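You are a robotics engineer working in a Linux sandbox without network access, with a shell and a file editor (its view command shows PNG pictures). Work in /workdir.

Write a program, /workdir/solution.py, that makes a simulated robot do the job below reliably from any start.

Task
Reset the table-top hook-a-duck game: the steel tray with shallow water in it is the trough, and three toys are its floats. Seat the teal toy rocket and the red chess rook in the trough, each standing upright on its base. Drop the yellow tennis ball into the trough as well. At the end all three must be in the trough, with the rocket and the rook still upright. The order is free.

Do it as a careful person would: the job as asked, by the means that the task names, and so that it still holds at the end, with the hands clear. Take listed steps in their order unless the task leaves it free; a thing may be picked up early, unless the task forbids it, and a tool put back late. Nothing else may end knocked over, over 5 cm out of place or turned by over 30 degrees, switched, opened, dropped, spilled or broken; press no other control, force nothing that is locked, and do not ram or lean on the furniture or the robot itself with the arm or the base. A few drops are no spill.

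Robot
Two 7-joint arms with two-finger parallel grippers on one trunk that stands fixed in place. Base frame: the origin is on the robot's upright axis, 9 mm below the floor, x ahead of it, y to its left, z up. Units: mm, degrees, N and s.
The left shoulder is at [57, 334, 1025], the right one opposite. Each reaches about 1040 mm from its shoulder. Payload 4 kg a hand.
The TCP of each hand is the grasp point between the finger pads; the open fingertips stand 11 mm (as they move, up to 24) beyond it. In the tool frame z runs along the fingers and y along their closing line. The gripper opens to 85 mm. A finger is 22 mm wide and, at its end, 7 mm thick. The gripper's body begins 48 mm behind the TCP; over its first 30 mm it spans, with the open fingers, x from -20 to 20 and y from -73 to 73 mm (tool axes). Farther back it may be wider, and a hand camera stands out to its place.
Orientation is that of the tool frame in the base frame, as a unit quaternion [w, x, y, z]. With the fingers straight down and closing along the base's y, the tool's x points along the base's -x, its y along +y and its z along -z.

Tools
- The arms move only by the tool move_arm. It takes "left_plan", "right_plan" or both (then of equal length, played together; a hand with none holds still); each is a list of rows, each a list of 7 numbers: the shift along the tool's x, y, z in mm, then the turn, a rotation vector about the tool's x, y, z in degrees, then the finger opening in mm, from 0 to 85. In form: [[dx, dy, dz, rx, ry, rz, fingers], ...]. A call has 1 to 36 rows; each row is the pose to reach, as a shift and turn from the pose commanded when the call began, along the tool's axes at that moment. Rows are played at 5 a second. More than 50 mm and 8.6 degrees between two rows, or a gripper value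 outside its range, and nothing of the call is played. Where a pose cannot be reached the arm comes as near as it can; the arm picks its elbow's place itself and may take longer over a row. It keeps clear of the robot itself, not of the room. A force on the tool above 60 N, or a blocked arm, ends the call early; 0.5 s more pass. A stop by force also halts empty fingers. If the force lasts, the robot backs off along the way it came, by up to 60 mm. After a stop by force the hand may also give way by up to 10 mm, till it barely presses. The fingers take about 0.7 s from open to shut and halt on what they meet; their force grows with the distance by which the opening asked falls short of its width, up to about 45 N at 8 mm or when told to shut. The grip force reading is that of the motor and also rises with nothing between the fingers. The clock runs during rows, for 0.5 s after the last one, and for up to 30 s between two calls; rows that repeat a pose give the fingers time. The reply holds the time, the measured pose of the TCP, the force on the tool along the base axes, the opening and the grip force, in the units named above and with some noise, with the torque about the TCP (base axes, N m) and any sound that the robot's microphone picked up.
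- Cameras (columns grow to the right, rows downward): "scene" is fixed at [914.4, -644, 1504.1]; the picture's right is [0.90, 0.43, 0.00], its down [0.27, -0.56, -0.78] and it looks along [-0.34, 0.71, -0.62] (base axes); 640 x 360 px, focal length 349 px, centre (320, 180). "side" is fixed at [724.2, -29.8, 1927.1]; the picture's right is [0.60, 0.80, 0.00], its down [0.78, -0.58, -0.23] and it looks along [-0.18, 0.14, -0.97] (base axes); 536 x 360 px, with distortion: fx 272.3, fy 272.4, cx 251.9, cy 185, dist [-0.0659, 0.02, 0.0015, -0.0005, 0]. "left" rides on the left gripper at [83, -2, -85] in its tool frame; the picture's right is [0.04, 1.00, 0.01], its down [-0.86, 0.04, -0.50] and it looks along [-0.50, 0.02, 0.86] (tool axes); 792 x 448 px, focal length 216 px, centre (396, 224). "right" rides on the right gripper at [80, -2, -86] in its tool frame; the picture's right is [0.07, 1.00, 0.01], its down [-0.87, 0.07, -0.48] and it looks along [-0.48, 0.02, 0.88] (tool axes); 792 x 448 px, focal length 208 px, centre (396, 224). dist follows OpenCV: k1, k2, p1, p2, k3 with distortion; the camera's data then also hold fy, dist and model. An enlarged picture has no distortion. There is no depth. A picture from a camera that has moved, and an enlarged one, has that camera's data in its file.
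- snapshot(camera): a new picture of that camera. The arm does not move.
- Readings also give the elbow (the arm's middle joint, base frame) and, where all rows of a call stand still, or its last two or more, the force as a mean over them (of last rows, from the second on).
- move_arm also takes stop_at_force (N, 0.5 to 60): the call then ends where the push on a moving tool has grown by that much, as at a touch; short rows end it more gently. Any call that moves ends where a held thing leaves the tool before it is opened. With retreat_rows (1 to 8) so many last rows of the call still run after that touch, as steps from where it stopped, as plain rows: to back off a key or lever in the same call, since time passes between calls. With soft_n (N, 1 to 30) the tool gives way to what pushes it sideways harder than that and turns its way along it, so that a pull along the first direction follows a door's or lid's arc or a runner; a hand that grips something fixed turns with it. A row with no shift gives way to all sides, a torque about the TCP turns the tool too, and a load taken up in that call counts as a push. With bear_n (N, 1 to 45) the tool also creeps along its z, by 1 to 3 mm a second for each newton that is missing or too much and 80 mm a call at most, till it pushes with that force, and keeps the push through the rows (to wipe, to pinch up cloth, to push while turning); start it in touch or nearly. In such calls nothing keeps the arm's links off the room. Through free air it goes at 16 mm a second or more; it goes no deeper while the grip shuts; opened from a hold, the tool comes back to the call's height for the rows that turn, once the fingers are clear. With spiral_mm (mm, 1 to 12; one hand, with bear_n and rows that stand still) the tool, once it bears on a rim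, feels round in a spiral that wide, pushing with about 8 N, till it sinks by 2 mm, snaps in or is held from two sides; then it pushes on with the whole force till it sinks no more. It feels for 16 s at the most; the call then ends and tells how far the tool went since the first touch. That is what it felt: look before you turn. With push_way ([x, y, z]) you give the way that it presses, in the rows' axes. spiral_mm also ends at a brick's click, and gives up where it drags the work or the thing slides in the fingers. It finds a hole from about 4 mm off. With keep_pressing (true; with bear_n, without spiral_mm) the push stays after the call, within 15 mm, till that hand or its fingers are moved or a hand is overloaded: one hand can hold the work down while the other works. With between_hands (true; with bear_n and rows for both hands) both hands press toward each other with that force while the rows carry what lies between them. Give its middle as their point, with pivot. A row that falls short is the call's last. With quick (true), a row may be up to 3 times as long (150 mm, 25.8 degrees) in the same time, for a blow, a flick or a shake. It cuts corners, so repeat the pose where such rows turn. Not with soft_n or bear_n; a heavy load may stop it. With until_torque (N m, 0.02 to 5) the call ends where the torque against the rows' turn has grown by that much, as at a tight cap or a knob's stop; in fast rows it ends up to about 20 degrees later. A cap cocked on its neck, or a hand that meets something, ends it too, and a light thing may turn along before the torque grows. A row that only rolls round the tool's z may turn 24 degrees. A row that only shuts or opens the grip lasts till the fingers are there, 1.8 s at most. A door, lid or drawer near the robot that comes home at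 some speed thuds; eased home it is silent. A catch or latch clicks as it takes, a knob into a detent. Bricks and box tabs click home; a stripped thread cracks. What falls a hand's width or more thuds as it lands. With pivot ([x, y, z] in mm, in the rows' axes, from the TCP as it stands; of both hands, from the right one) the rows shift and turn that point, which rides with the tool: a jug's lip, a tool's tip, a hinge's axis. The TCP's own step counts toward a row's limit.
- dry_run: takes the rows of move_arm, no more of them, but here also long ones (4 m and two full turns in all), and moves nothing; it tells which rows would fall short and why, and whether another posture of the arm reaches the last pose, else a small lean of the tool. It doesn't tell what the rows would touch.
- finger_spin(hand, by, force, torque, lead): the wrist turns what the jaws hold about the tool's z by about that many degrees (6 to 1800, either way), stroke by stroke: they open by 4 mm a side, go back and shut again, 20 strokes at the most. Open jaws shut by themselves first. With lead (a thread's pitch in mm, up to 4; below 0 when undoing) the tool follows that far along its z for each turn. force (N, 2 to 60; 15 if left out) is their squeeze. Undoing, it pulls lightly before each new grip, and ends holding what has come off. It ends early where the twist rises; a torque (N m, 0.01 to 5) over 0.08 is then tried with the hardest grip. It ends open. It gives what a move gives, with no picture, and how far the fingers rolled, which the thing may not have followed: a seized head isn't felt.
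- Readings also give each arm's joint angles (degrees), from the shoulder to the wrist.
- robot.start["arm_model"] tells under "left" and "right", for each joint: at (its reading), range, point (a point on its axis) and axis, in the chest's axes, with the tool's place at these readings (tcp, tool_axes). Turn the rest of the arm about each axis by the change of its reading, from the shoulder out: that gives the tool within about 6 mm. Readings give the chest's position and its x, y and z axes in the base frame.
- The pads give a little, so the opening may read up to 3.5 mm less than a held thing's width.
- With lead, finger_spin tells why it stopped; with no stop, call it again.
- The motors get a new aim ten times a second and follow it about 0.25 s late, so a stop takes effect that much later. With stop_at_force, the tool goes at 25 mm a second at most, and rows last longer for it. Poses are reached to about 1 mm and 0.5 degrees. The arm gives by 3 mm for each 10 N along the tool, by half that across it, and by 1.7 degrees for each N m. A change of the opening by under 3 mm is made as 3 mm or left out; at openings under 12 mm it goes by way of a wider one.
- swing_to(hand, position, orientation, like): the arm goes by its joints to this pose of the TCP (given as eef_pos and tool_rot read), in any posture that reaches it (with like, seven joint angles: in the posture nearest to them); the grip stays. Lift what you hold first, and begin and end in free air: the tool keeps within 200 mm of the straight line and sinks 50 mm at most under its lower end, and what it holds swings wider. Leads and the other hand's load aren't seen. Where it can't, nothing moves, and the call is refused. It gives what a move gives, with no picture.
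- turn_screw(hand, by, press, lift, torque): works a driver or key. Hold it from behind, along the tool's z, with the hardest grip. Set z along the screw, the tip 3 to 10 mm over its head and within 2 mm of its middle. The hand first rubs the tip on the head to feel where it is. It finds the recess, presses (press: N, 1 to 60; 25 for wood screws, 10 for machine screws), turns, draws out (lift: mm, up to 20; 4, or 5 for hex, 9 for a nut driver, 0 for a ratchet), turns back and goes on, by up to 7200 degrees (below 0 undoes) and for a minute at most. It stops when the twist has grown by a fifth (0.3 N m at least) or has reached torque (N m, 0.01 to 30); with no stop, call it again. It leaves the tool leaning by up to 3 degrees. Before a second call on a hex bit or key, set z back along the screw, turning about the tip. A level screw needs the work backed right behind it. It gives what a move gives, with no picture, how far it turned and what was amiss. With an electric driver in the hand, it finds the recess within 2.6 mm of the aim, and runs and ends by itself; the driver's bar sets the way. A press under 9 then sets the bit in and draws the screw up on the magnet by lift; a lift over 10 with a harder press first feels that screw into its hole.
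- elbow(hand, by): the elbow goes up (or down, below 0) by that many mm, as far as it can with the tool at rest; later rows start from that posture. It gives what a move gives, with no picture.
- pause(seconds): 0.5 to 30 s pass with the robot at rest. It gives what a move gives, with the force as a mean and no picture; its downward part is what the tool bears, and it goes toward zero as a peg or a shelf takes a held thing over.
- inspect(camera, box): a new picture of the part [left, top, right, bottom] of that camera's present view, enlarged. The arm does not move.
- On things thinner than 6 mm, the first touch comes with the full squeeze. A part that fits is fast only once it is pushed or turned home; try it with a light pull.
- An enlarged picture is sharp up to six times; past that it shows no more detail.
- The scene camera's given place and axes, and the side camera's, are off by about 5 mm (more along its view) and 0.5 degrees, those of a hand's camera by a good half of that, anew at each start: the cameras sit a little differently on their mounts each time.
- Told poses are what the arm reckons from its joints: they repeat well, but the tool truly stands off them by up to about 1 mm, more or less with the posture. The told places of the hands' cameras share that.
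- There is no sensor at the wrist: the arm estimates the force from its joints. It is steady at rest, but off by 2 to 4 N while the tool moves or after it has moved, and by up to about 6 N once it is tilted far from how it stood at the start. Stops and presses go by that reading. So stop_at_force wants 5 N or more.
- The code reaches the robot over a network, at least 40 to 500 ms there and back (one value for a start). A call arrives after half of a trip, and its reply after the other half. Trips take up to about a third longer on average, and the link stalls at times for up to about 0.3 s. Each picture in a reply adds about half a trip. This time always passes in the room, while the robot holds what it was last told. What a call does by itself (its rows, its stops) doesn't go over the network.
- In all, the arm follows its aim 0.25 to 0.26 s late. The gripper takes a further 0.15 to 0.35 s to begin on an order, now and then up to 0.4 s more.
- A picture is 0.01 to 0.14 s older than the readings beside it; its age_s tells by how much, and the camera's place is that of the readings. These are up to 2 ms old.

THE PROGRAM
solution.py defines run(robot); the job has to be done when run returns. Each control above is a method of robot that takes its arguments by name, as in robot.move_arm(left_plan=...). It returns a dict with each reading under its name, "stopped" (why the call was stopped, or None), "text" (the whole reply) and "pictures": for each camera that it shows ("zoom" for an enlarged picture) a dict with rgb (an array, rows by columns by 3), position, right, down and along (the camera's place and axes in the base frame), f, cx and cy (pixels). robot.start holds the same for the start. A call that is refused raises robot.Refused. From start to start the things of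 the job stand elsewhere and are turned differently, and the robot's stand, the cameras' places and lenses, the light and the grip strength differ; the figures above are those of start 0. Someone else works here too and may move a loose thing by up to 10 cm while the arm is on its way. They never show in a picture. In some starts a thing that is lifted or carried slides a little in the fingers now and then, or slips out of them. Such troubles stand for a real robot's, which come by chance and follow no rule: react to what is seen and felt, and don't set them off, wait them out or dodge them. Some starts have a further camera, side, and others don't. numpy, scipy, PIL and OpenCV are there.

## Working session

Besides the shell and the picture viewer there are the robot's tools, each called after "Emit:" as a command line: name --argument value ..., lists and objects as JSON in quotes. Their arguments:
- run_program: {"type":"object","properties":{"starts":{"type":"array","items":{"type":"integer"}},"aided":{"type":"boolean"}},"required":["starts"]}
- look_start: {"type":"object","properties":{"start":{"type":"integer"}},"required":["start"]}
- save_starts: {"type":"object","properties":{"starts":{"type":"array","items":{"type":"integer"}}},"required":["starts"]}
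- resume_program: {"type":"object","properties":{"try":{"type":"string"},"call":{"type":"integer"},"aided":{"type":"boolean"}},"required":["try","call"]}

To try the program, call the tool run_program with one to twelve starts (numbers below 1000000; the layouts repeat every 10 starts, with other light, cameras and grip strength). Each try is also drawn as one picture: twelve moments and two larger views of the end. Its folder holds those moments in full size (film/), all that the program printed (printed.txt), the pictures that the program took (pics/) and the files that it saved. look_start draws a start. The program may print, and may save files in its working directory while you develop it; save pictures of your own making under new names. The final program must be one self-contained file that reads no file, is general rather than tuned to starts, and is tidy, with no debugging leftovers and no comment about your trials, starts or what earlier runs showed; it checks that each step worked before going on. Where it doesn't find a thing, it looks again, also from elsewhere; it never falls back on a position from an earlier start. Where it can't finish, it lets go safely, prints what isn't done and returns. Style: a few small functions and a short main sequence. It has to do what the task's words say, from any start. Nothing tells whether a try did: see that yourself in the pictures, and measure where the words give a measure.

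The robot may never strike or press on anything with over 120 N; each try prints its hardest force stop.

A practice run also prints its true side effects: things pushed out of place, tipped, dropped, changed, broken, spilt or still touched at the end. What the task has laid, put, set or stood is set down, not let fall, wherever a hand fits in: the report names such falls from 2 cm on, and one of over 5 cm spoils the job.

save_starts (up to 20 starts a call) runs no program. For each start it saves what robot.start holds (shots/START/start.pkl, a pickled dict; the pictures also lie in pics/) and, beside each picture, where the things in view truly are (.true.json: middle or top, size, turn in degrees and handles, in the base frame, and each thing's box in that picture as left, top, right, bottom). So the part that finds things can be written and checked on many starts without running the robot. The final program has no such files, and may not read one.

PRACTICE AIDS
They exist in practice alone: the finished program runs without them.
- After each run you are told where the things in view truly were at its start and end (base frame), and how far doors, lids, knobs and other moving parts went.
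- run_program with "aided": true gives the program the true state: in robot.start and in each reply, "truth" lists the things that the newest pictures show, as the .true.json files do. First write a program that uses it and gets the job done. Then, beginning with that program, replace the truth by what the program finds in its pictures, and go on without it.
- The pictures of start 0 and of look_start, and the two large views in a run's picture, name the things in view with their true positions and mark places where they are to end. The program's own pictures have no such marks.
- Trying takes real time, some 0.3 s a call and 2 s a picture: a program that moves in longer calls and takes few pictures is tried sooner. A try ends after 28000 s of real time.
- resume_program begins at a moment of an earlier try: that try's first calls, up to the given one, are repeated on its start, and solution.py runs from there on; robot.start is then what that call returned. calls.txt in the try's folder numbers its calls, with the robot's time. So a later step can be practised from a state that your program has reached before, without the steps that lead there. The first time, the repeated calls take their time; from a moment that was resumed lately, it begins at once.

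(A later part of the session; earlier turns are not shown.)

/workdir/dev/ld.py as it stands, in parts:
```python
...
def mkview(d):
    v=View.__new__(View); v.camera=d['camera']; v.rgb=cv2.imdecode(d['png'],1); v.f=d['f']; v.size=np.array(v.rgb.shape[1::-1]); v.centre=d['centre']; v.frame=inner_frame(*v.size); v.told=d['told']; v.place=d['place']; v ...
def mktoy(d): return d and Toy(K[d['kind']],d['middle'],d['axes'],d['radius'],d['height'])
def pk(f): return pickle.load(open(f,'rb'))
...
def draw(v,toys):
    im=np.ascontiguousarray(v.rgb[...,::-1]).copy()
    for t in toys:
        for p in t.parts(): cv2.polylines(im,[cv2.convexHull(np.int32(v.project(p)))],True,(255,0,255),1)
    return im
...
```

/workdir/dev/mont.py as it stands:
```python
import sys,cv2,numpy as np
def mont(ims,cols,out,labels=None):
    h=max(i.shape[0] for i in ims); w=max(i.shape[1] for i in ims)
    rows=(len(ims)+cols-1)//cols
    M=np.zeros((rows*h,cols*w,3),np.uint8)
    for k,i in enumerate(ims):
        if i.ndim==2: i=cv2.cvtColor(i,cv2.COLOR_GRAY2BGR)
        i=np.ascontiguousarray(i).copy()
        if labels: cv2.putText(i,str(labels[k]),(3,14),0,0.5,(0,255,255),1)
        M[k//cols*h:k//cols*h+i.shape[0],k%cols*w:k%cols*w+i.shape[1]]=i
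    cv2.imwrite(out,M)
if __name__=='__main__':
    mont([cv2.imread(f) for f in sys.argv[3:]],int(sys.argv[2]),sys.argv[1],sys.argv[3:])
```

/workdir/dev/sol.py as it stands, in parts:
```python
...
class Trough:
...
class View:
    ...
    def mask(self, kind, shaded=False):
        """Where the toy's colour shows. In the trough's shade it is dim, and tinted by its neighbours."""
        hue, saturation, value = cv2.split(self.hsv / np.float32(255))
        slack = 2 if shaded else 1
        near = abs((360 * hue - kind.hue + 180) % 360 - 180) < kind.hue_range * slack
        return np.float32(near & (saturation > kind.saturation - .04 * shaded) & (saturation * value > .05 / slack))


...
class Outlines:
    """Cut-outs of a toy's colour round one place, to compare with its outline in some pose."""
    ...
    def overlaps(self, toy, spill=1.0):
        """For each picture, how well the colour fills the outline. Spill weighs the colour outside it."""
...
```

```bash
cd /workdir/dev; (timeout 560 python3 t_syn.py 'range(0,14)' > /tmp/s1.txt 2>&1 &) ; timeout 560 python3 t_syn.py 'range(14,28)' > /tmp/s2.txt 2>&1; sleep 5; cat /tmp/s1.txt /tmp/s2.txt
```

```text
0 OK  route 0.3 roo:l0.5/20 roc:l0.2/25 bal:r0.9/40
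1 OK  route 0.4 roo:r0.6/-20 roc:l0.6/55 bal:r0.2/30
2 OK  route 0.3 roo:l1.2/45 roc:l0.1/20 bal:r1.5/50
3 OK  route 0.1 roo:l0.4/-20 roc:r0.0/5 bal:r0.5/30
4 OK  route 0.9 roo:l0.3/-20 roc:l0.5/25 bal:l0.8/50
5 OK  route 0.1 roo:l0.4/20 roc:l0.0/15 bal:l0.4/55
6 OK  route 0.2 roo:l0.6/35 roc:r0.3/45 bal:r0.7/35
7 OK  route 0.6 roo:l0.3/30 roc:l0.2/40 bal:l2.2/70
8 OK  route 0.1 roo:r0.4/-25 roc:r0.1/30 bal:r0.4/40
9 OK  route 0.3 roo:l0.6/-15 roc:l0.0/20 bal:l0.8/55
10 OK  route 0.2 roo:l0.5/20 roc:l0.0/0 bal:r1.7/45
11 OK  route 0.7 roo:r0.8/-15 roc:l0.0/10 bal:r0.2/20
12 OK  route 0.7 roo:l1.4/40 roc:l0.2/15 bal:l1.6/50
13 OK  route 0.2 roo:l0.4/15 roc:l0.0/15 bal:l0.7/70
14 OK  route 0.0 roo:l0.2/20 roc:l0.0/20 bal:l0.2/50
15 OK  route 2.3 roo:l1.4/20 roc:l0.3/-30 bal:r4.5/50 bal:l0.1/0
16 OK  route 0.0 roo:r0.2/-15 roc:l0.0/-10 bal:r0.2/35
17 OK  route 0.4 roo:l0.3/25 roc:l0.1/30 bal:r1.6/45
18 OK  route 1.0 roo:l2.3/45 roc:r0.5/20 bal:r0.8/40
19 OK  route 1.4 roo:r3.4/60 roo:l0.6/-15 roc:l0.1/35 bal:r2.3/45 bal:l0.2/35
20 OK  route 0.0 roo:r0.5/-20 roc:r0.0/5 bal:r0.3/40
21 OK  route 0.2 roo:l0.5/15 roc:r0.1/20 bal:r0.2/30
22 OK  route 0.1 roo:l0.5/25 roc:l0.0/10 bal:r0.7/50
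23 OK  route 0.0 roo:r0.4/25 roc:l0.0/5 bal:r0.5/25
24 OK  route 0.0 roo:l0.3/25 roc:l0.1/20 bal:r0.1/35
25 OK  route 0.1 roo:l0.3/-20 roc:r0.1/-20 bal:r0.7/30
26 OK  route 0.1 roo:l0.7/35 roc:r0.0/-10 bal:r0.3/40
27 OK  route 0.1 roo:l0.6/35 roc:l0.1/20 bal:l0.3/55
```

Emit:
run_program --starts '[100,101,102,103,104,105,106,107,108,109]'

```text
start 100: the program ran to its end; ended at 269 s after 195 calls; force stops 0; side effects: none; picture: runs/016_start100/film.png
truly, at the start (base frame, mm): toy rocket middle [857.0, 151.0, 789.0], turned 121.0 degrees; wash tank top [707.0, 9.0, 745.0], turned -97.0 degrees; chess rook middle [656.0, -111.0, 770.0], turned -53.0 degrees; tennis ball middle [897.0, -168.0, 779.0], turned 71.0 degrees; steel wash tank middle [707.0, 9.0, 777.0], turned -7.0 degrees; spray primer can middle [773.0, 276.0, 827.0], turned -142.0 degrees; biscuit box middle [671.0, -316.0, 818.0], turned 71.0 degrees
truly, at the end (base frame, mm): toy rocket middle [738.0, -17.0, 793.0], turned 22.0 degrees; wash tank top [708.0, 9.0, 745.0], turned -97.0 degrees; chess rook middle [745.0, 30.0, 774.0], turned 55.0 degrees; tennis ball middle [680.0, 15.0, 779.0], turned 95.0 degrees; steel wash tank middle [708.0, 9.0, 777.0], turned -7.0 degrees
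truly, parts that move: filament printer power switch turns from -7 (shut) to 7 (open) degrees: -7 at the start, -7 to -7 on the way, -7 at the end; filament printer print key slides from 0 (shut) to 2 (open) mm: -0 at the start, -0 to -0 on the way, -0 at the end; photo printer power key slides from 0 (shut) to 2 (open) mm: -0 at the start, -0 to -0 on the way, -0 at the end; photo printer print key slides from 0 (shut) to 2 (open) mm: -0 at the start, -0 to -0 on the way, -0 at the end; photo printer output flap turns from 0 (shut) to 90 (open) degrees: 0 at the start, 0 to 0 on the way, 0 at the end; filament printer head slides from 0 (shut) to 146 (open) mm: 0 at the start, 0 to 0 on the way, 0 at the end
Picking the rocket up: the rocket isn't between the fingers
Done: all three toys are in the trough.

start 101: the program ran to its end; ended at 423 s after 228 calls; force stops 0; side effects: none; picture: runs/016_start101/film.png
truly, at the start (base frame, mm): toy rocket middle [639.0, 258.0, 709.0], turned -87.0 degrees; wash tank top [683.0, 53.0, 669.0], turned 17.0 degrees; chess rook middle [571.0, -70.0, 692.0], turned -100.0 degrees; tennis ball middle [873.0, -159.0, 702.0], turned -144.0 degrees; steel wash tank middle [683.0, 53.0, 698.0], turned 107.0 degrees; washing-up liquid middle [810.0, 280.0, 768.0], turned 169.0 degrees; packing list middle [658.0, -272.0, 667.0], its own corners [[526.0, -162.0, 667.0], [510.0, -360.0, 667.0], [790.0, -382.0, 667.0], [806.0, -184.0, 667.0]], 100% lying open; sweet bag middle [605.0, 495.0, 634.0], turned -76.0 degrees
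truly, at the end (base frame, mm): toy rocket middle [648.0, 77.0, 712.0], turned -129.0 degrees; wash tank top [683.0, 53.0, 669.0], turned 17.0 degrees; chess rook middle [698.0, 89.0, 695.0], turned -103.0 degrees; tennis ball middle [692.0, 27.0, 702.0], turned -75.0 degrees; steel wash tank middle [683.0, 53.0, 698.0], turned 107.0 degrees
truly, parts that move: photo printer power key slides from 0 (shut) to 2 (open) mm: -0 at the start, -0 to -0 on the way, -0 at the end; photo printer print key slides from 0 (shut) to 2 (open) mm: -0 at the start, -0 to -0 on the way, -0 at the end; filament printer power switch turns from -7 (shut) to 7 (open) degrees: -7 at the start, -7 to -7 on the way, -7 at the end; filament printer print key slides from 0 (shut) to 2 (open) mm: -0 at the start, -0 to -0 on the way, -0 at the end; photo printer output flap turns from 0 (shut) to 90 (open) degrees: 0 at the start, 0 to 0 on the way, 0 at the end; filament printer gantry slides from -113 (shut) to 18 (open) mm: -0.5 at the start, -0.5 to -0.5 on the way, -0.5 at the end
Putting the rocket down: the left hand didn't arrive (stopped in row 1 (left hand): the held thing left the tool; the commanded pose is now the measured one)
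Done: all three toys are in the trough.

start 102: the program ran to its end; ended at 883 s after 431 calls; force stops 0; side effects: none; picture: runs/016_start102/film.png
truly, at the start (base frame, mm): toy rocket middle [546.0, 415.0, 777.0], turned -163.0 degrees; wash tank top [733.0, 229.0, 733.0], turned 102.0 degrees; chess rook middle [567.0, 118.0, 758.0], turned 175.0 degrees; tennis ball middle [913.0, 31.0, 766.0], turned 138.0 degrees; steel wash tank middle [733.0, 229.0, 765.0], turned -168.0 degrees; craft vinyl roll middle [752.0, 440.0, 886.0], turned 16.0 degrees; sugar box middle [743.0, -74.0, 806.0], turned 26.0 degrees
truly, at the end (base frame, mm): toy rocket middle [546.0, 415.0, 777.0], turned -163.0 degrees; wash tank top [733.0, 229.0, 733.0], turned 102.0 degrees; chess rook middle [770.0, 210.0, 762.0], turned -124.0 degrees; tennis ball middle [705.0, 224.0, 766.0], turned 119.0 degrees; steel wash tank middle [733.0, 229.0, 765.0], turned -168.0 degrees
truly, parts that move: photo printer power key slides from 0 (shut) to 2 (open) mm: -0 at the start, -0 to -0 on the way, -0 at the end; filament printer power switch turns from -7 (shut) to 7 (open) degrees: -7 at the start, -7 to -7 on the way, -7 at the end; filament printer print key slides from 0 (shut) to 2 (open) mm: -0 at the start, -0 to -0 on the way, -0 at the end; filament printer head slides from 0 (shut) to 144 (open) mm: 0 at the start, 0 to 0 on the way, 0 at the end; photo printer print key slides from 0 (shut) to 2 (open) mm: -0 at the start, -0 to -0 on the way, -0 at the end
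Moving the rocket: the rocket isn't near where it was
Moving the rocket: the rocket isn't near where it was
Moving the rocket: the rocket isn't near where it was
Moving the rocket: the rocket isn't near where it was
Moving the rocket: the rocket isn't near where it was
Moving the rocket: the rocket isn't near where it was
Not done: rocket

start 103: the program ran to its end; ended at 322 s after 242 calls; force stops 0; side effects: none; picture: runs/016_start103/film.png
truly, at the start (base frame, mm): toy rocket middle [532.0, 96.0, 783.0], turned 120.0 degrees; wash tank top [615.0, 282.0, 739.0], turned 116.0 degrees; chess rook middle [676.0, -36.0, 764.0], turned -45.0 degrees; tennis ball middle [859.0, -90.0, 770.0], turned -9.0 degrees; steel wash tank middle [615.0, 282.0, 771.0], turned -154.0 degrees; craft vinyl roll middle [585.0, -198.0, 890.0], turned 92.0 degrees; craft vinyl roll middle [701.0, -210.0, 890.0], turned 170.0 degrees
truly, at the end (base frame, mm): toy rocket middle [592.0, 246.0, 787.0], turned 144.0 degrees; wash tank top [615.0, 282.0, 739.0], turned 116.0 degrees; chess rook middle [581.0, 295.0, 768.0], turned -177.0 degrees; tennis ball middle [635.0, 290.0, 771.0], turned 44.0 degrees; steel wash tank middle [615.0, 282.0, 771.0], turned -154.0 degrees
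truly, parts that move: filament printer power switch turns from -7 (shut) to 7 (open) degrees: -7 at the start, -7 to -7 on the way, -7 at the end; filament printer print key slides from 0 (shut) to 2 (open) mm: -0 at the start, -0 to -0 on the way, -0 at the end; photo printer power key slides from 0 (shut) to 2 (open) mm: -0 at the start, -0 to -0 on the way, -0 at the end; photo printer print key slides from 0 (shut) to 2 (open) mm: -0 at the start, -0 to -0 on the way, -0 at the end; photo printer output flap turns from 0 (shut) to 90 (open) degrees: 0 at the start, 0 to 0 on the way, 0 at the end; filament printer gantry slides from -125 (shut) to 20 (open) mm: -0.5 at the start, -0.5 to -0.5 on the way, -0.5 at the end; filament printer bed slides from -28 (shut) to 28 (open) mm: 0 at the start, 0 to 0 on the way, 0 at the end
Picking the ball up: the ball isn't between the fingers
Picking the ball up: the hand didn't get down round the ball
Picking the ball up: the hand didn't get down round the ball
Done: all three toys are in the trough.

start 104: the program ran to its end; ended at 237 s after 164 calls; force stops 0; side effects: none; picture: runs/016_start104/film.png
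truly, at the start (base frame, mm): toy rocket middle [770.0, 274.0, 791.0], turned -82.0 degrees; wash tank top [626.0, 178.0, 746.0], turned -10.0 degrees; chess rook middle [702.0, -64.0, 771.0], turned -179.0 degrees; tennis ball middle [917.0, -153.0, 782.0], turned -89.0 degrees; steel wash tank middle [626.0, 178.0, 778.0], turned 80.0 degrees; biscuit box middle [730.0, -289.0, 819.0], turned -108.0 degrees; packing list middle [683.0, -291.0, 743.0], its own corners [[538.0, -170.0, 743.0], [520.0, -388.0, 744.0], [829.0, -413.0, 744.0], [846.0, -195.0, 743.0]], 100% lying open
truly, at the end (base frame, mm): toy rocket middle [595.0, 147.0, 795.0], turned -80.0 degrees; wash tank top [626.0, 178.0, 746.0], turned -10.0 degrees; chess rook middle [647.0, 134.0, 776.0], turned -152.0 degrees; tennis ball middle [634.0, 207.0, 782.0], turned 133.0 degrees; steel wash tank middle [626.0, 178.0, 778.0], turned 80.0 degrees
truly, parts that move: filament printer power switch turns from -7 (shut) to 7 (open) degrees: -7 at the start, -7 to -7 on the way, -7 at the end; filament printer print key slides from 0 (shut) to 2 (open) mm: -0 at the start, -0 to -0 on the way, -0 at the end; photo printer power key slides from 0 (shut) to 2 (open) mm: -0 at the start, -0 to -0 on the way, -0 at the end; photo printer print key slides from 0 (shut) to 2 (open) mm: -0 at the start, -0 to -0 on the way, -0 at the end; filament printer gantry slides from -126 (shut) to 20 (open) mm: -0.4 at the start, -0.4 to -0.4 on the way, -0.4 at the end
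Done: all three toys are in the trough.

start 105: the program ran to its end; ended at 267 s after 163 calls; force stops 0; side effects: none; picture: runs/016_start105/film.png
truly, at the start (base frame, mm): toy rocket middle [631.0, 375.0, 787.0], turned 34.0 degrees; wash tank top [679.0, 133.0, 742.0], turned -151.0 degrees; chess rook middle [546.0, -80.0, 767.0], turned -135.0 degrees; tennis ball middle [901.0, -72.0, 777.0], turned 86.0 degrees; steel wash tank middle [679.0, 133.0, 774.0], turned -61.0 degrees; spray primer can middle [617.0, -181.0, 826.0], turned -153.0 degrees; lid middle [757.0, -180.0, 871.0], turned 155.0 degrees; jar of beetroot middle [757.0, -180.0, 807.0], turned 155.0 degrees
truly, at the end (base frame, mm): toy rocket middle [640.0, 149.0, 791.0], turned 34.0 degrees; wash tank top [679.0, 133.0, 742.0], turned -151.0 degrees; chess rook middle [686.0, 176.0, 772.0], turned 18.0 degrees; tennis ball middle [692.0, 103.0, 777.0], turned 60.0 degrees; steel wash tank middle [679.0, 133.0, 774.0], turned -61.0 degrees
truly, parts that move: photo printer power key slides from 0 (shut) to 2 (open) mm: -0 at the start, -0 to -0 on the way, -0 at the end; photo printer print key slides from 0 (shut) to 2 (open) mm: -0 at the start, -0 to -0 on the way, -0 at the end; filament printer power switch turns from -7 (shut) to 7 (open) degrees: -7 at the start, -7 to -7 on the way, -7 at the end; photo printer output flap turns from 0 (shut) to 90 (open) degrees: 0 at the start, 0 to 0 on the way, 0 at the end; filament printer print key slides from 0 (shut) to 2 (open) mm: -0 at the start, -0 to -0 on the way, -0 at the end
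Done: all three toys are in the trough.

start 106: the program ran to its end; ended at 396 s after 223 calls; force stops 0; side effects: none; picture: runs/016_start106/film.png
truly, at the start (base frame, mm): toy rocket middle [754.0, 390.0, 766.0], turned 21.0 degrees; wash tank top [756.0, 225.0, 722.0], turned 16.0 degrees; chess rook middle [742.0, -107.0, 747.0], turned 155.0 degrees; tennis ball middle [886.0, -107.0, 758.0], turned 97.0 degrees; steel wash tank middle [756.0, 225.0, 754.0], turned 106.0 degrees; craft vinyl roll middle [625.0, -59.0, 872.0], turned 166.0 degrees; lid middle [725.0, 26.0, 861.0], turned 28.0 degrees; smoothie bottle middle [725.0, 26.0, 792.0], turned 28.0 degrees; packing list middle [675.0, -269.0, 720.0], its own corners [[516.0, -168.0, 720.0], [526.0, -386.0, 720.0], [834.0, -371.0, 720.0], [824.0, -153.0, 719.0]], 100% lying open
truly, at the end (base frame, mm): toy rocket middle [722.0, 252.0, 770.0], turned 21.0 degrees; wash tank top [756.0, 225.0, 722.0], turned 16.0 degrees; chess rook middle [775.0, 267.0, 751.0], turned -75.0 degrees; tennis ball middle [763.0, 196.0, 758.0], turned 33.0 degrees; steel wash tank middle [756.0, 225.0, 754.0], turned 106.0 degrees
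truly, parts that move: filament printer print key slides from 0 (shut) to 2 (open) mm: -0 at the start, -0 to -0 on the way, -0 at the end; filament printer power switch turns from -7 (shut) to 7 (open) degrees: -7 at the start, -7 to -7 on the way, -7 at the end; photo printer power key slides from 0 (shut) to 2 (open) mm: -0 at the start, -0 to -0 on the way, -0 at the end; photo printer print key slides from 0 (shut) to 2 (open) mm: -0 at the start, -0 to -0 on the way, -0 at the end; photo printer output flap turns from 0 (shut) to 90 (open) degrees: 0 at the start, 0 to 0 on the way, 0 at the end
Done: all three toys are in the trough.

start 107: the program ran to its end; ended at 228 s after 165 calls; force stops 0; side effects: none; picture: runs/016_start107/film.png
truly, at the start (base frame, mm): toy rocket middle [857.0, 342.0, 852.0], turned 125.0 degrees; wash tank top [798.0, 172.0, 804.0], turned 114.0 degrees; chess rook middle [806.0, -36.0, 831.0], turned -132.0 degrees; tennis ball middle [904.0, -166.0, 840.0], turned 105.0 degrees; steel wash tank middle [798.0, 172.0, 839.0], turned -156.0 degrees; resin bottle middle [614.0, -39.0, 847.0], turned 178.0 degrees; spray primer can middle [739.0, -218.0, 895.0], turned 57.0 degrees; packing list middle [663.0, -297.0, 801.0], its own corners [[515.0, -170.0, 801.0], [495.0, -394.0, 801.0], [811.0, -424.0, 801.0], [832.0, -200.0, 800.0]], 100% lying open
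truly, at the end (base frame, mm): toy rocket middle [821.0, 207.0, 857.0], turned 178.0 degrees; wash tank top [798.0, 172.0, 804.0], turned 114.0 degrees; chess rook middle [850.0, 161.0, 836.0], turned -120.0 degrees; tennis ball middle [765.0, 158.0, 841.0], turned 133.0 degrees; steel wash tank middle [798.0, 172.0, 839.0], turned -156.0 degrees; headset cord middle [664.0, -594.0, 857.0]
truly, parts that move: filament printer power switch turns from -7 (shut) to 7 (open) degrees: -7 at the start, -7 to -7 on the way, -7 at the end; filament printer print key slides from 0 (shut) to 2 (open) mm: -0 at the start, -0 to -0 on the way, -0 at the end; photo printer power key slides from 0 (shut) to 2 (open) mm: -0 at the start, -0 to -0 on the way, -0 at the end; photo printer print key slides from 0 (shut) to 2 (open) mm: -0 at the start, -0 to -0 on the way, -0 at the end; photo printer output flap turns from 0 (shut) to 90 (open) degrees: 0 at the start, 0 to 0 on the way, 0 at the end
Done: all three toys are in the trough.

start 108: the program ran to its end; ended at 241 s after 168 calls; force stops 0; side effects: none; picture: runs/016_start108/film.png
truly, at the start (base frame, mm): toy rocket middle [599.0, 319.0, 783.0], turned -88.0 degrees; wash tank top [642.0, 74.0, 739.0], turned 74.0 degrees; chess rook middle [645.0, -44.0, 764.0], turned 30.0 degrees; tennis ball middle [867.0, -100.0, 772.0], turned -70.0 degrees; steel wash tank middle [642.0, 74.0, 771.0], turned 164.0 degrees; craft vinyl roll middle [728.0, -269.0, 891.0], turned -129.0 degrees; packing list middle [666.0, -236.0, 737.0], its own corners [[523.0, -142.0, 737.0], [530.0, -340.0, 737.0], [809.0, -331.0, 740.0], [803.0, -133.0, 736.0]], 100% lying open
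truly, at the end (base frame, mm): toy rocket middle [684.0, 83.0, 787.0], turned -63.0 degrees; wash tank top [642.0, 74.0, 739.0], turned 74.0 degrees; chess rook middle [667.0, 39.0, 768.0], turned 58.0 degrees; tennis ball middle [616.0, 77.0, 772.0], turned -57.0 degrees; steel wash tank middle [642.0, 74.0, 771.0], turned 164.0 degrees
truly, parts that move: filament printer power switch turns from -7 (shut) to 7 (open) degrees: -7 at the start, -7 to -7 on the way, -7 at the end; filament printer print key slides from 0 (shut) to 2 (open) mm: -0 at the start, -0 to -0 on the way, -0 at the end; photo printer power key slides from 0 (shut) to 2 (open) mm: -0 at the start, -0 to -0 on the way, -0 at the end; photo printer print key slides from 0 (shut) to 2 (open) mm: -0 at the start, -0 to -0 on the way, -0 at the end; photo printer output flap turns from 0 (shut) to 90 (open) degrees: 0 at the start, 0 to 0 on the way, 0 at the end
Done: all three toys are in the trough.

start 109: the program ran to its end; ended at 219 s after 164 calls; force stops 0; side effects: none; picture: runs/016_start109/film.png
truly, at the start (base frame, mm): toy rocket middle [616.0, 215.0, 699.0], turned -5.0 degrees; wash tank top [635.0, 70.0, 660.0], turned -86.0 degrees; chess rook middle [665.0, -34.0, 682.0], turned 82.0 degrees; tennis ball middle [912.0, -64.0, 692.0], turned -56.0 degrees; steel wash tank middle [635.0, 70.0, 689.0], turned 4.0 degrees; packing list middle [707.0, -206.0, 658.0], its own corners [[569.0, -110.0, 658.0], [570.0, -304.0, 658.0], [845.0, -303.0, 658.0], [844.0, -109.0, 657.0]], 100% lying open
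truly, at the end (base frame, mm): toy rocket middle [664.0, 96.0, 703.0], turned -25.0 degrees; wash tank top [635.0, 70.0, 660.0], turned -86.0 degrees; chess rook middle [664.0, 46.0, 686.0], turned 115.0 degrees; tennis ball middle [610.0, 65.0, 692.0], turned -58.0 degrees; steel wash tank middle [635.0, 70.0, 689.0], turned 4.0 degrees
truly, parts that move: computer tower power key slides from 0 (shut) to 2 (open) mm: -0 at the start, -0 to -0 on the way, -0 at the end; filament printer power switch turns from -7 (shut) to 7 (open) degrees: -7 at the start, -7 to -7 on the way, -7 at the end; filament printer print key slides from 0 (shut) to 2 (open) mm: -0 at the start, -0 to -0 on the way, -0 at the end; photo printer power key slides from 0 (shut) to 2 (open) mm: -0 at the start, -0 to -0 on the way, -0 at the end; photo printer print key slides from 0 (shut) to 2 (open) mm: -0 at the start, -0 to -0 on the way, -0 at the end; filament printer gantry slides from -112 (shut) to 18 (open) mm: -0.4 at the start, -0.4 to -0.4 on the way, -0.4 at the end
Done: all three toys are in the trough.
```

```bash
cd /workdir/dev; cat lg.sh pics.py ld.py; grep -v '^\S* \S*    mv' ../runs/016_start102/log.txt | cut -c1-260 | head -60; ls ../runs/016_start102
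```

```text
#!/bin/sh
# lg.sh run from to : compact log between call numbers
awk -v a=$2 -v b=$3 '{n=$2; gsub(/[#\]]/,"",n); if (n+0>=a && n+0<=b) print}' /workdir/runs/$1/log.txt | sed 's/EXTRA.*//; s/ J \[.*\] STOP.*/ STOP/; s/ J \[.*//; s/  */ /g' | cut -c1-170
import cv2,glob,numpy as np,sys
run=sys.argv[1]; ns=[int(a) for a in sys.argv[2:]]
fs=sorted(glob.glob(f'/workdir/runs/{run}/pics/*zoom.png'))
ins=[int(c.split()[0]) for c in open(f'/workdir/runs/{run}/calls.txt') if c.split()[-1]=='inspect']
ims=[cv2.resize(cv2.imread(fs[ins.index(n)]),(420,238)) for n in ns]
while len(ims)%3: ims.append(0*ims[0])
cv2.imwrite('/tmp/o.png',np.vstack([np.hstack(ims[i:i+3]) for i in range(0,len(ims),3)]))
import sys,pickle,glob,os; sys.path.insert(0,'/workdir/dev')
from sol import *
from mont import mont
np.set_printoptions(precision=2,suppress=True,linewidth=200)
K={k.name:k for k in KINDS}
def mkview(d):
    v=View.__new__(View); v.camera=d['camera']; v.rgb=cv2.imdecode(d['png'],1); v.f=d['f']; v.size=np.array(v.rgb.shape[1::-1]); v.centre=d['centre']; v.frame=inner_frame(*v.size); v.told=d['told']; v.place=d['place']; v.axes=d['axes']; return v
def mktoy(d): return d and Toy(K[d['kind']],d['middle'],d['axes'],d['radius'],d['height'])
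def pk(f): return pickle.load(open(f,'rb'))
def mkworld(d):
    w=World.__new__(World); w.table=d['table']; w.heights=d['heights']; w.inland=d['inland']; w.set_down=set(); w.trough=Trough(*d['trough']); w.toys={K[t['kind']]:mktoy(t) for t in d['toys']}
    w.gap_maps=[signed_distances(w.heights,m) for m in MARGINS]; w.gaps=w.gap_maps[0]; w.failed_grasps=[]; return w
def draw(v,toys):
    im=np.ascontiguousarray(v.rgb[...,::-1]).copy()
    for t in toys:
        for p in t.parts(): cv2.polylines(im,[cv2.convexHull(np.int32(v.project(p)))],True,(255,0,255),1)
    return im
def fs(x): return x and f"{x.kind.name}{x.middle} lean {x.lean:.0f} d{2*x.radius:.0f} h{x.height:.0f} m{x.match:.2f}"
[20 #5]    swing left [440.4, 540.0, 1210.2] w 85.2 F [-0.8, 0.6, -0.3] J [-51, 15, 2, 69, -36, 100, 94]  
[33 #7]    swing right [440.0, -540.2, 1210.7] w 85.2 F [0.8, 0.5, 0.2] J [-52, 15, 2, 69, -36, 100, 93]  
[93 #47] world table 729.5 trough[733.  227.9 798.8] yaw 11.7 [147.7 119.2] m0.48 rook[567.2 117.4 757.1] lean 0 head 0 d29 h52 m0.92 | rocket[547.1 413.8 774.3] lean 0 head 0 d51 h92 m0.84 | ball[912.8  29.9 766.3] lean 0 head 0 d68 h68 m0.95
[93 #47] plan rook left cost 0.43 pitch 15 yaw -157.5 goal [775.1 209.1 758.6] lean 0
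[93 #47]   route 0.00 top 469
[128 #52] recheck 2.8 rook[567.1 117.4 758.6] lean 0 head 0 d31 h56 m0.94 
[143 #59] put 0.10 [762.3 208.3 786.5] [-13.1  -7.9 -58.6]
[143 #59]   route 0.00 top 152
[147 #64] recheck 1.0 trough[733.4 228.7 798.8] yaw 11.7 [147.7 119.2] m0.36 
[147 #67] in_hand CHANGED [ 0.1 -0.   5.9] 0.0 rook[763.9 205.4 850.7] lean 0 head -161 d31 h56 m0.95 
[147 #67] put 0.07 [769.5 211.9 792.2] [-12.2  -9.2 -52.6]
[147 #67]   route 0.00 top 158
[165 #77] recheck 0.1 trough[733.5 228.8 798.8] yaw 11.7 [147.7 119.2] m0.35 
[165 #81] recheck 2.8 rook[770.  209.4 762.2] lean 0 head 0 d31 h56 m0.95 
[165 #81] plan rocket left cost 0.11 pitch 10 yaw -105.0 goal [760.9 256.4 778.3] lean 0
[165 #81]   route 0.00 top 161
[172 #90] find None
[172 #90]   route 0.00 top 480
[244 #131] find rook[770.5 208.9 762. ] lean 1 head 145 d31 h56 m0.92
[244 #131] find rocket[546.8 413.9 775.9] lean 1 head 27 d50 h92 m0.84
[244 #131] find ball[913.1  29.9 765.9] lean 0 head 0 d68 h68 m0.95
[244 #131] world table 729.5 trough[732.9 227.8 798.8] yaw 11.8 [147.7 119.2] m0.48 rook[770.5 208.9 762. ] lean 0 head 0 d31 h56 m0.92 | rocket[546.8 413.9 775.9] lean 0 head 0 d50 h92 m0.84 | ball[913.1  29.9 765.9] lean 0 head 0 d68 h68 m0.95
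[244 #131] plan rocket left cost 0.10 pitch 10 yaw -105.0 goal [760.4 255.4 778.7] lean 0
[244 #132]    swing right [439.9, -540.2, 1210.1] w 85.2 F [2.1, 0.7, -1.0] J [-52, 15, 2, 69, -36, 100, 93]  
[278 #132]   route 0.00 top 469
[282 #141] find None
[282 #141]   route 0.00 top 480
[295 #143]    swing left [440.4, 540.2, 1210.0] w 85.2 F [2.3, 0.1, -1.4] J [-51, 15, 2, 69, -36, 100, 93]  
[355 #183] find rook[770.4 208.9 762.1] lean 1 head 152 d31 h56 m0.93
[355 #183] find rocket[546.6 414.1 774.2] lean 1 head 140 d50 h90 m0.82
[355 #183] find ball[912.9  29.8 766.2] lean 0 head 0 d68 h68 m0.95
[355 #183] world table 729.5 trough[732.9 227.9 798.8] yaw 11.7 [147.7 119.2] m0.48 rook[770.4 208.9 762.1] lean 0 head 0 d31 h56 m0.93 | rocket[546.6 414.1 774.2] lean 0 head 0 d50 h90 m0.82 | ball[912.9  29.8 766.2] lean 0 head 0 d68 h68 m0.95
[355 #183] plan rocket left cost 0.10 pitch 10 yaw -105.0 goal [760.4 255.5 777.6] lean 0
[355 #183]   route 0.00 top 470
[388 #192] find None
[388 #192]   route 0.00 top 480
[402 #194]    swing left [440.1, 540.1, 1210.0] w 85.2 F [1.1, 1.0, -2.8] J [-51, 15, 2, 69, -36, 100, 93]  
[463 #234] find rook[770.3 208.8 762.6] lean 1 head 165 d31 h56 m0.92
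[463 #234] find rocket[546.6 414.2 774.9] lean 0 head 53 d50 h92 m0.85
[463 #234] find ball[913.   29.8 766.1] lean 0 head 0 d68 h68 m0.95
[463 #234] world table 729.5 trough[732.9 227.7 798.8] yaw 11.7 [147.7 119.2] m0.48 rook[770.3 208.8 762.6] lean 0 head 0 d31 h56 m0.92 | rocket[546.6 414.2 774.9] lean 0 head 0 d50 h92 m0.85 | ball[913.   29.8 766.1] lean 0 head 0 d68 h68 m0.95
[463 #234] plan rocket left cost 0.11 pitch 10 yaw -105.0 goal [760.4 255.3 778.3] lean 0
[463 #235]    swing right [440.0, -540.0, 1210.6] w 85.2 F [2.4, 0.8, -0.4] J [-52, 15, 2, 69, -36, 100, 93]  
[494 #235]   route 0.00 top 470
[499 #244] find None
[499 #244]   route 0.00 top 480
[570 #285] find rook[770.3 208.8 762.8] lean 1 head 140 d31 h56 m0.93
[570 #285] find rocket[546.9 413.9 775.7] lean 1 head -5 d49 h91 m0.84
[570 #285] find ball[912.9  29.9 766.2] lean 0 head 0 d68 h68 m0.95
[570 #285] world table 729.5 trough[732.9 228.  798.8] yaw 11.8 [147.7 119.2] m0.48 rook[770.3 208.8 762.8] lean 0 head 0 d31 h56 m0.93 | rocket[546.9 413.9 775.7] lean 0 head 0 d49 h91 m0.84 | ball[912.9  29.9 766.2] lean 0 head 0 d68 h68 m0.95
[570 #285] plan rocket left cost 0.05 pitch 10 yaw -105.0 goal [760.4 255.6 778.2] lean 0
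[570 #285]   route 0.00 top 470
[604 #294] find None
[604 #294]   route 0.00 top 480
[617 #296]    swing left [440.7, 540.0, 1209.8] w 85.2 F [1.7, 0.2, -2.1] J [-52, 15, 2, 69, -36, 100, 93]  
[679 #336] find rook[770.4 209.  761.9] lean 1 head 146 d31 h56 m0.92
[679 #336] find rocket[546.7 413.8 775.6] lean 1 head 9 d50 h93 m0.83
[679 #336] find ball[913.   29.7 766.3] lean 0 head 0 d68 h68 m0.95
[679 #336] world table 729.5 trough[732.8 227.6 798.8] yaw 11.8 [147.7 119.2] m0.48 rook[770.4 209.  761.9] lean 0 head 0 d31 h56 m0.92 | rocket[546.7 413.8 775.6] lean 0 head 0 d50 h93 m0.83 | ball[913.   29.7 766.3] lean 0 head 0 d68 h68 m0.95
[679 #336] plan rocket left cost 0.09 pitch 10 yaw -105.0 goal [760.2 255.3 779.2] lean 0
calls.txt
film
film.png
find_131.pkl
find_141.pkl
find_183.pkl
find_192.pkl
find_234.pkl
find_244.pkl
find_285.pkl
find_294.pkl
find_336.pkl
find_346.pkl
find_387.pkl
find_429.pkl
find_90.pkl
follow_131.pkl
follow_183.pkl
follow_234.pkl
follow_285.pkl
follow_336.pkl
follow_387.pkl
follow_404.pkl
follow_417.pkl
follow_64.pkl
follow_77.pkl
heights_131.png
heights_183.png
heights_234.png
heights_285.png
heights_336.png
heights_387.png
heights_47.png
log.txt
pics
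plan_131.pkl
plan_183.pkl
plan_234.pkl
plan_285.pkl
plan_336.pkl
plan_387.pkl
plan_47.pkl
plan_81.pkl
printed.txt
solution.py
views_131.pkl
views_183.pkl
views_234.pkl
views_285.pkl
views_336.pkl
views_387.pkl
views_47.pkl
world_131.pkl
world_183.pkl
world_234.pkl
world_285.pkl
world_336.pkl
world_387.pkl
world_47.pkl
```

View /workdir/runs/016_start102/film.png

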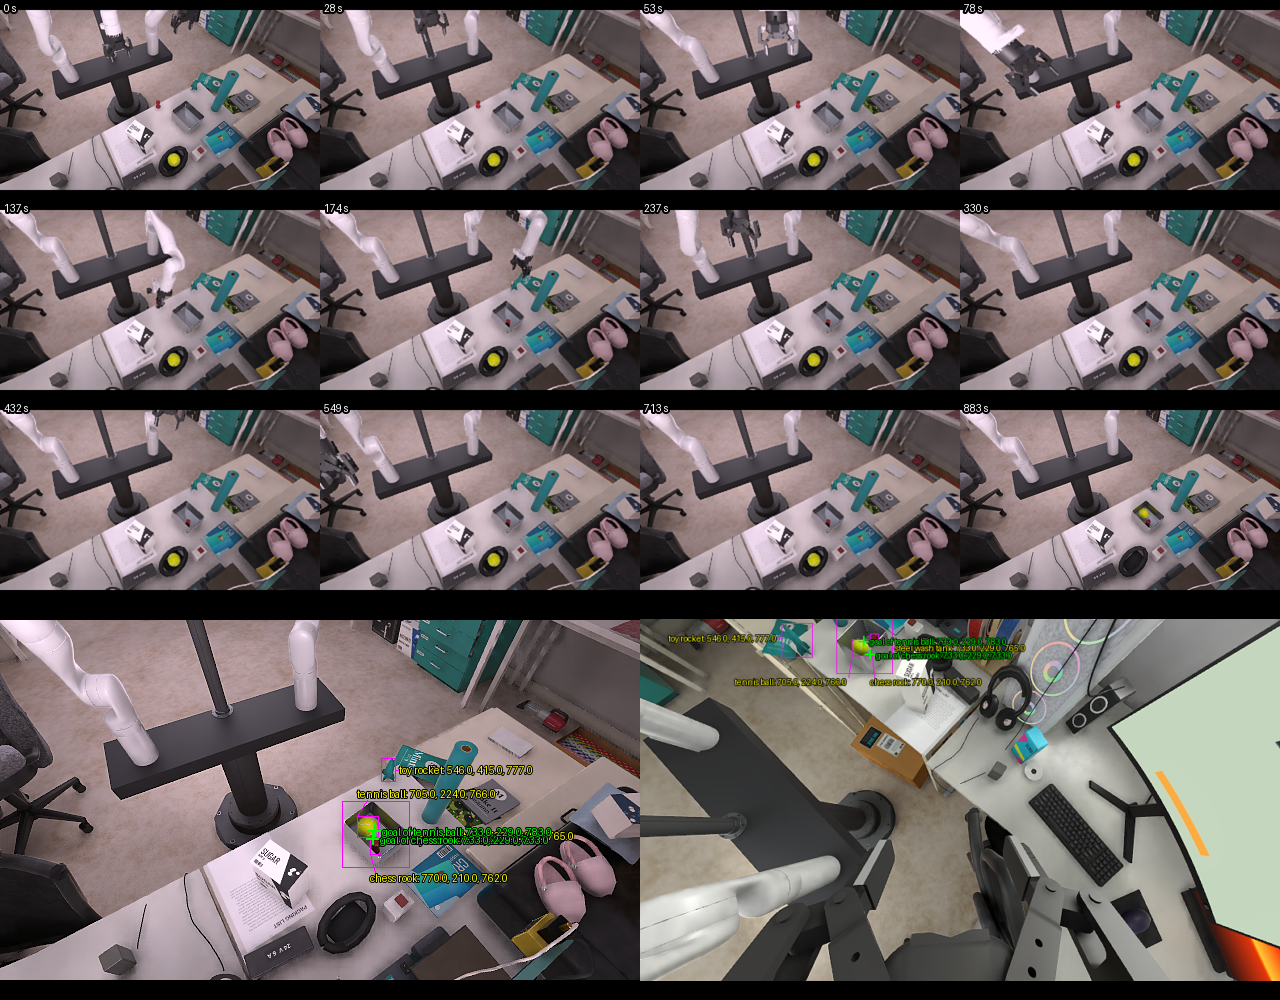

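```bash
cd /workdir/dev; cat mont.py; cat t_f2.py | head -30; cat > t_g.py <<'EOF'
from ld import *
vs,places,_,bl,known,tr=pk(sys.argv[1]); vs=[mkview(v) for v in vs]; known=mktoy(known); tr=Trough(*tr)
ims=[]
for v in vs[:6]:
    ims.append(cv2.resize(draw(v,[known]),(528,298))); ims.append(cv2.resize(cv2.cvtColor(np.uint8(v.mask(known.kind)*255),cv2.COLOR_GRAY2BGR),(528,298)))
o=Outlines(vs,known,tr,bl); print([v.camera for v in vs],o.overlaps(known),o.overlaps(known,0))
cv2.imwrite('/tmp/o.png',np.vstack([np.hstack(ims[i:i+2]) for i in range(0,len(ims),2)]))
EOF
python3 t_g.py ../runs/016_start102/find_90.pkl
```

```text
import sys,cv2,numpy as np
def mont(ims,cols,out,labels=None):
    h=max(i.shape[0] for i in ims); w=max(i.shape[1] for i in ims)
    rows=(len(ims)+cols-1)//cols
    M=np.zeros((rows*h,cols*w,3),np.uint8)
    for k,i in enumerate(ims):
        if i.ndim==2: i=cv2.cvtColor(i,cv2.COLOR_GRAY2BGR)
        i=np.ascontiguousarray(i).copy()
        if labels: cv2.putText(i,str(labels[k]),(3,14),0,0.5,(0,255,255),1)
        M[k//cols*h:k//cols*h+i.shape[0],k%cols*w:k%cols*w+i.shape[1]]=i
    cv2.imwrite(out,M)
if __name__=='__main__':
    mont([cv2.imread(f) for f in sys.argv[3:]],int(sys.argv[2]),sys.argv[1],sys.argv[3:])
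from ld import *
vs,lo,hi,bl,kn,tr=pk(sys.argv[1]); V=[mkview(d) for d in vs]; kn=mktoy(kn); tr=Trough(*tr); k=kn.kind
p=np.array(eval(sys.argv[2]),float); print(fs(kn))
t=replace(kn,middle=p); o=Outlines(V,t,tr,bl); f0=o.fit(t,True,.1,500); print('at truth',fs(f0),o.overlaps(f0).round(2),[v.camera for v in V if v.sees(p)])
for m in colour_lumps(V,k,lo,hi):
    t=Toy(k,m,np.eye(3),kn.radius,kn.height); o2=Outlines(V,t,tr,bl); f=fit_any_pose(o2,t,.1); print(m,fs(f),o2.overlaps(f).round(2))
ims=[]
for v,c in zip([v for v in V if v.sees(p)],o.cuts):
    u=v.project(p).astype(int); r=int(70*v.f/np.linalg.norm(p-v.place))
    ims+= [cv2.resize(cv2.getRectSubPix(draw(v,[f0]),(2*r,2*r),(float(u[0]),float(u[1]))),(160,160)),cv2.resize(np.uint8(np.dstack([c[2],c[2],c[3]*.5+c[2]*.5])*255),(160,160))]
while len(ims)%8: ims.append(0*ims[0])
cv2.imwrite(sys.argv[3],np.vstack([np.hstack(ims[i:i+8]) for i in range(0,len(ims),8)]))
['scene', 'right', 'left', 'side', 'scene', 'right', 'left', 'side'] [0.39 0.28 0.88 0.2  0.38 0.28 0.89 0.26] [1.   0.99 0.95 0.2  0.99 0.99 0.93 0.27]
```

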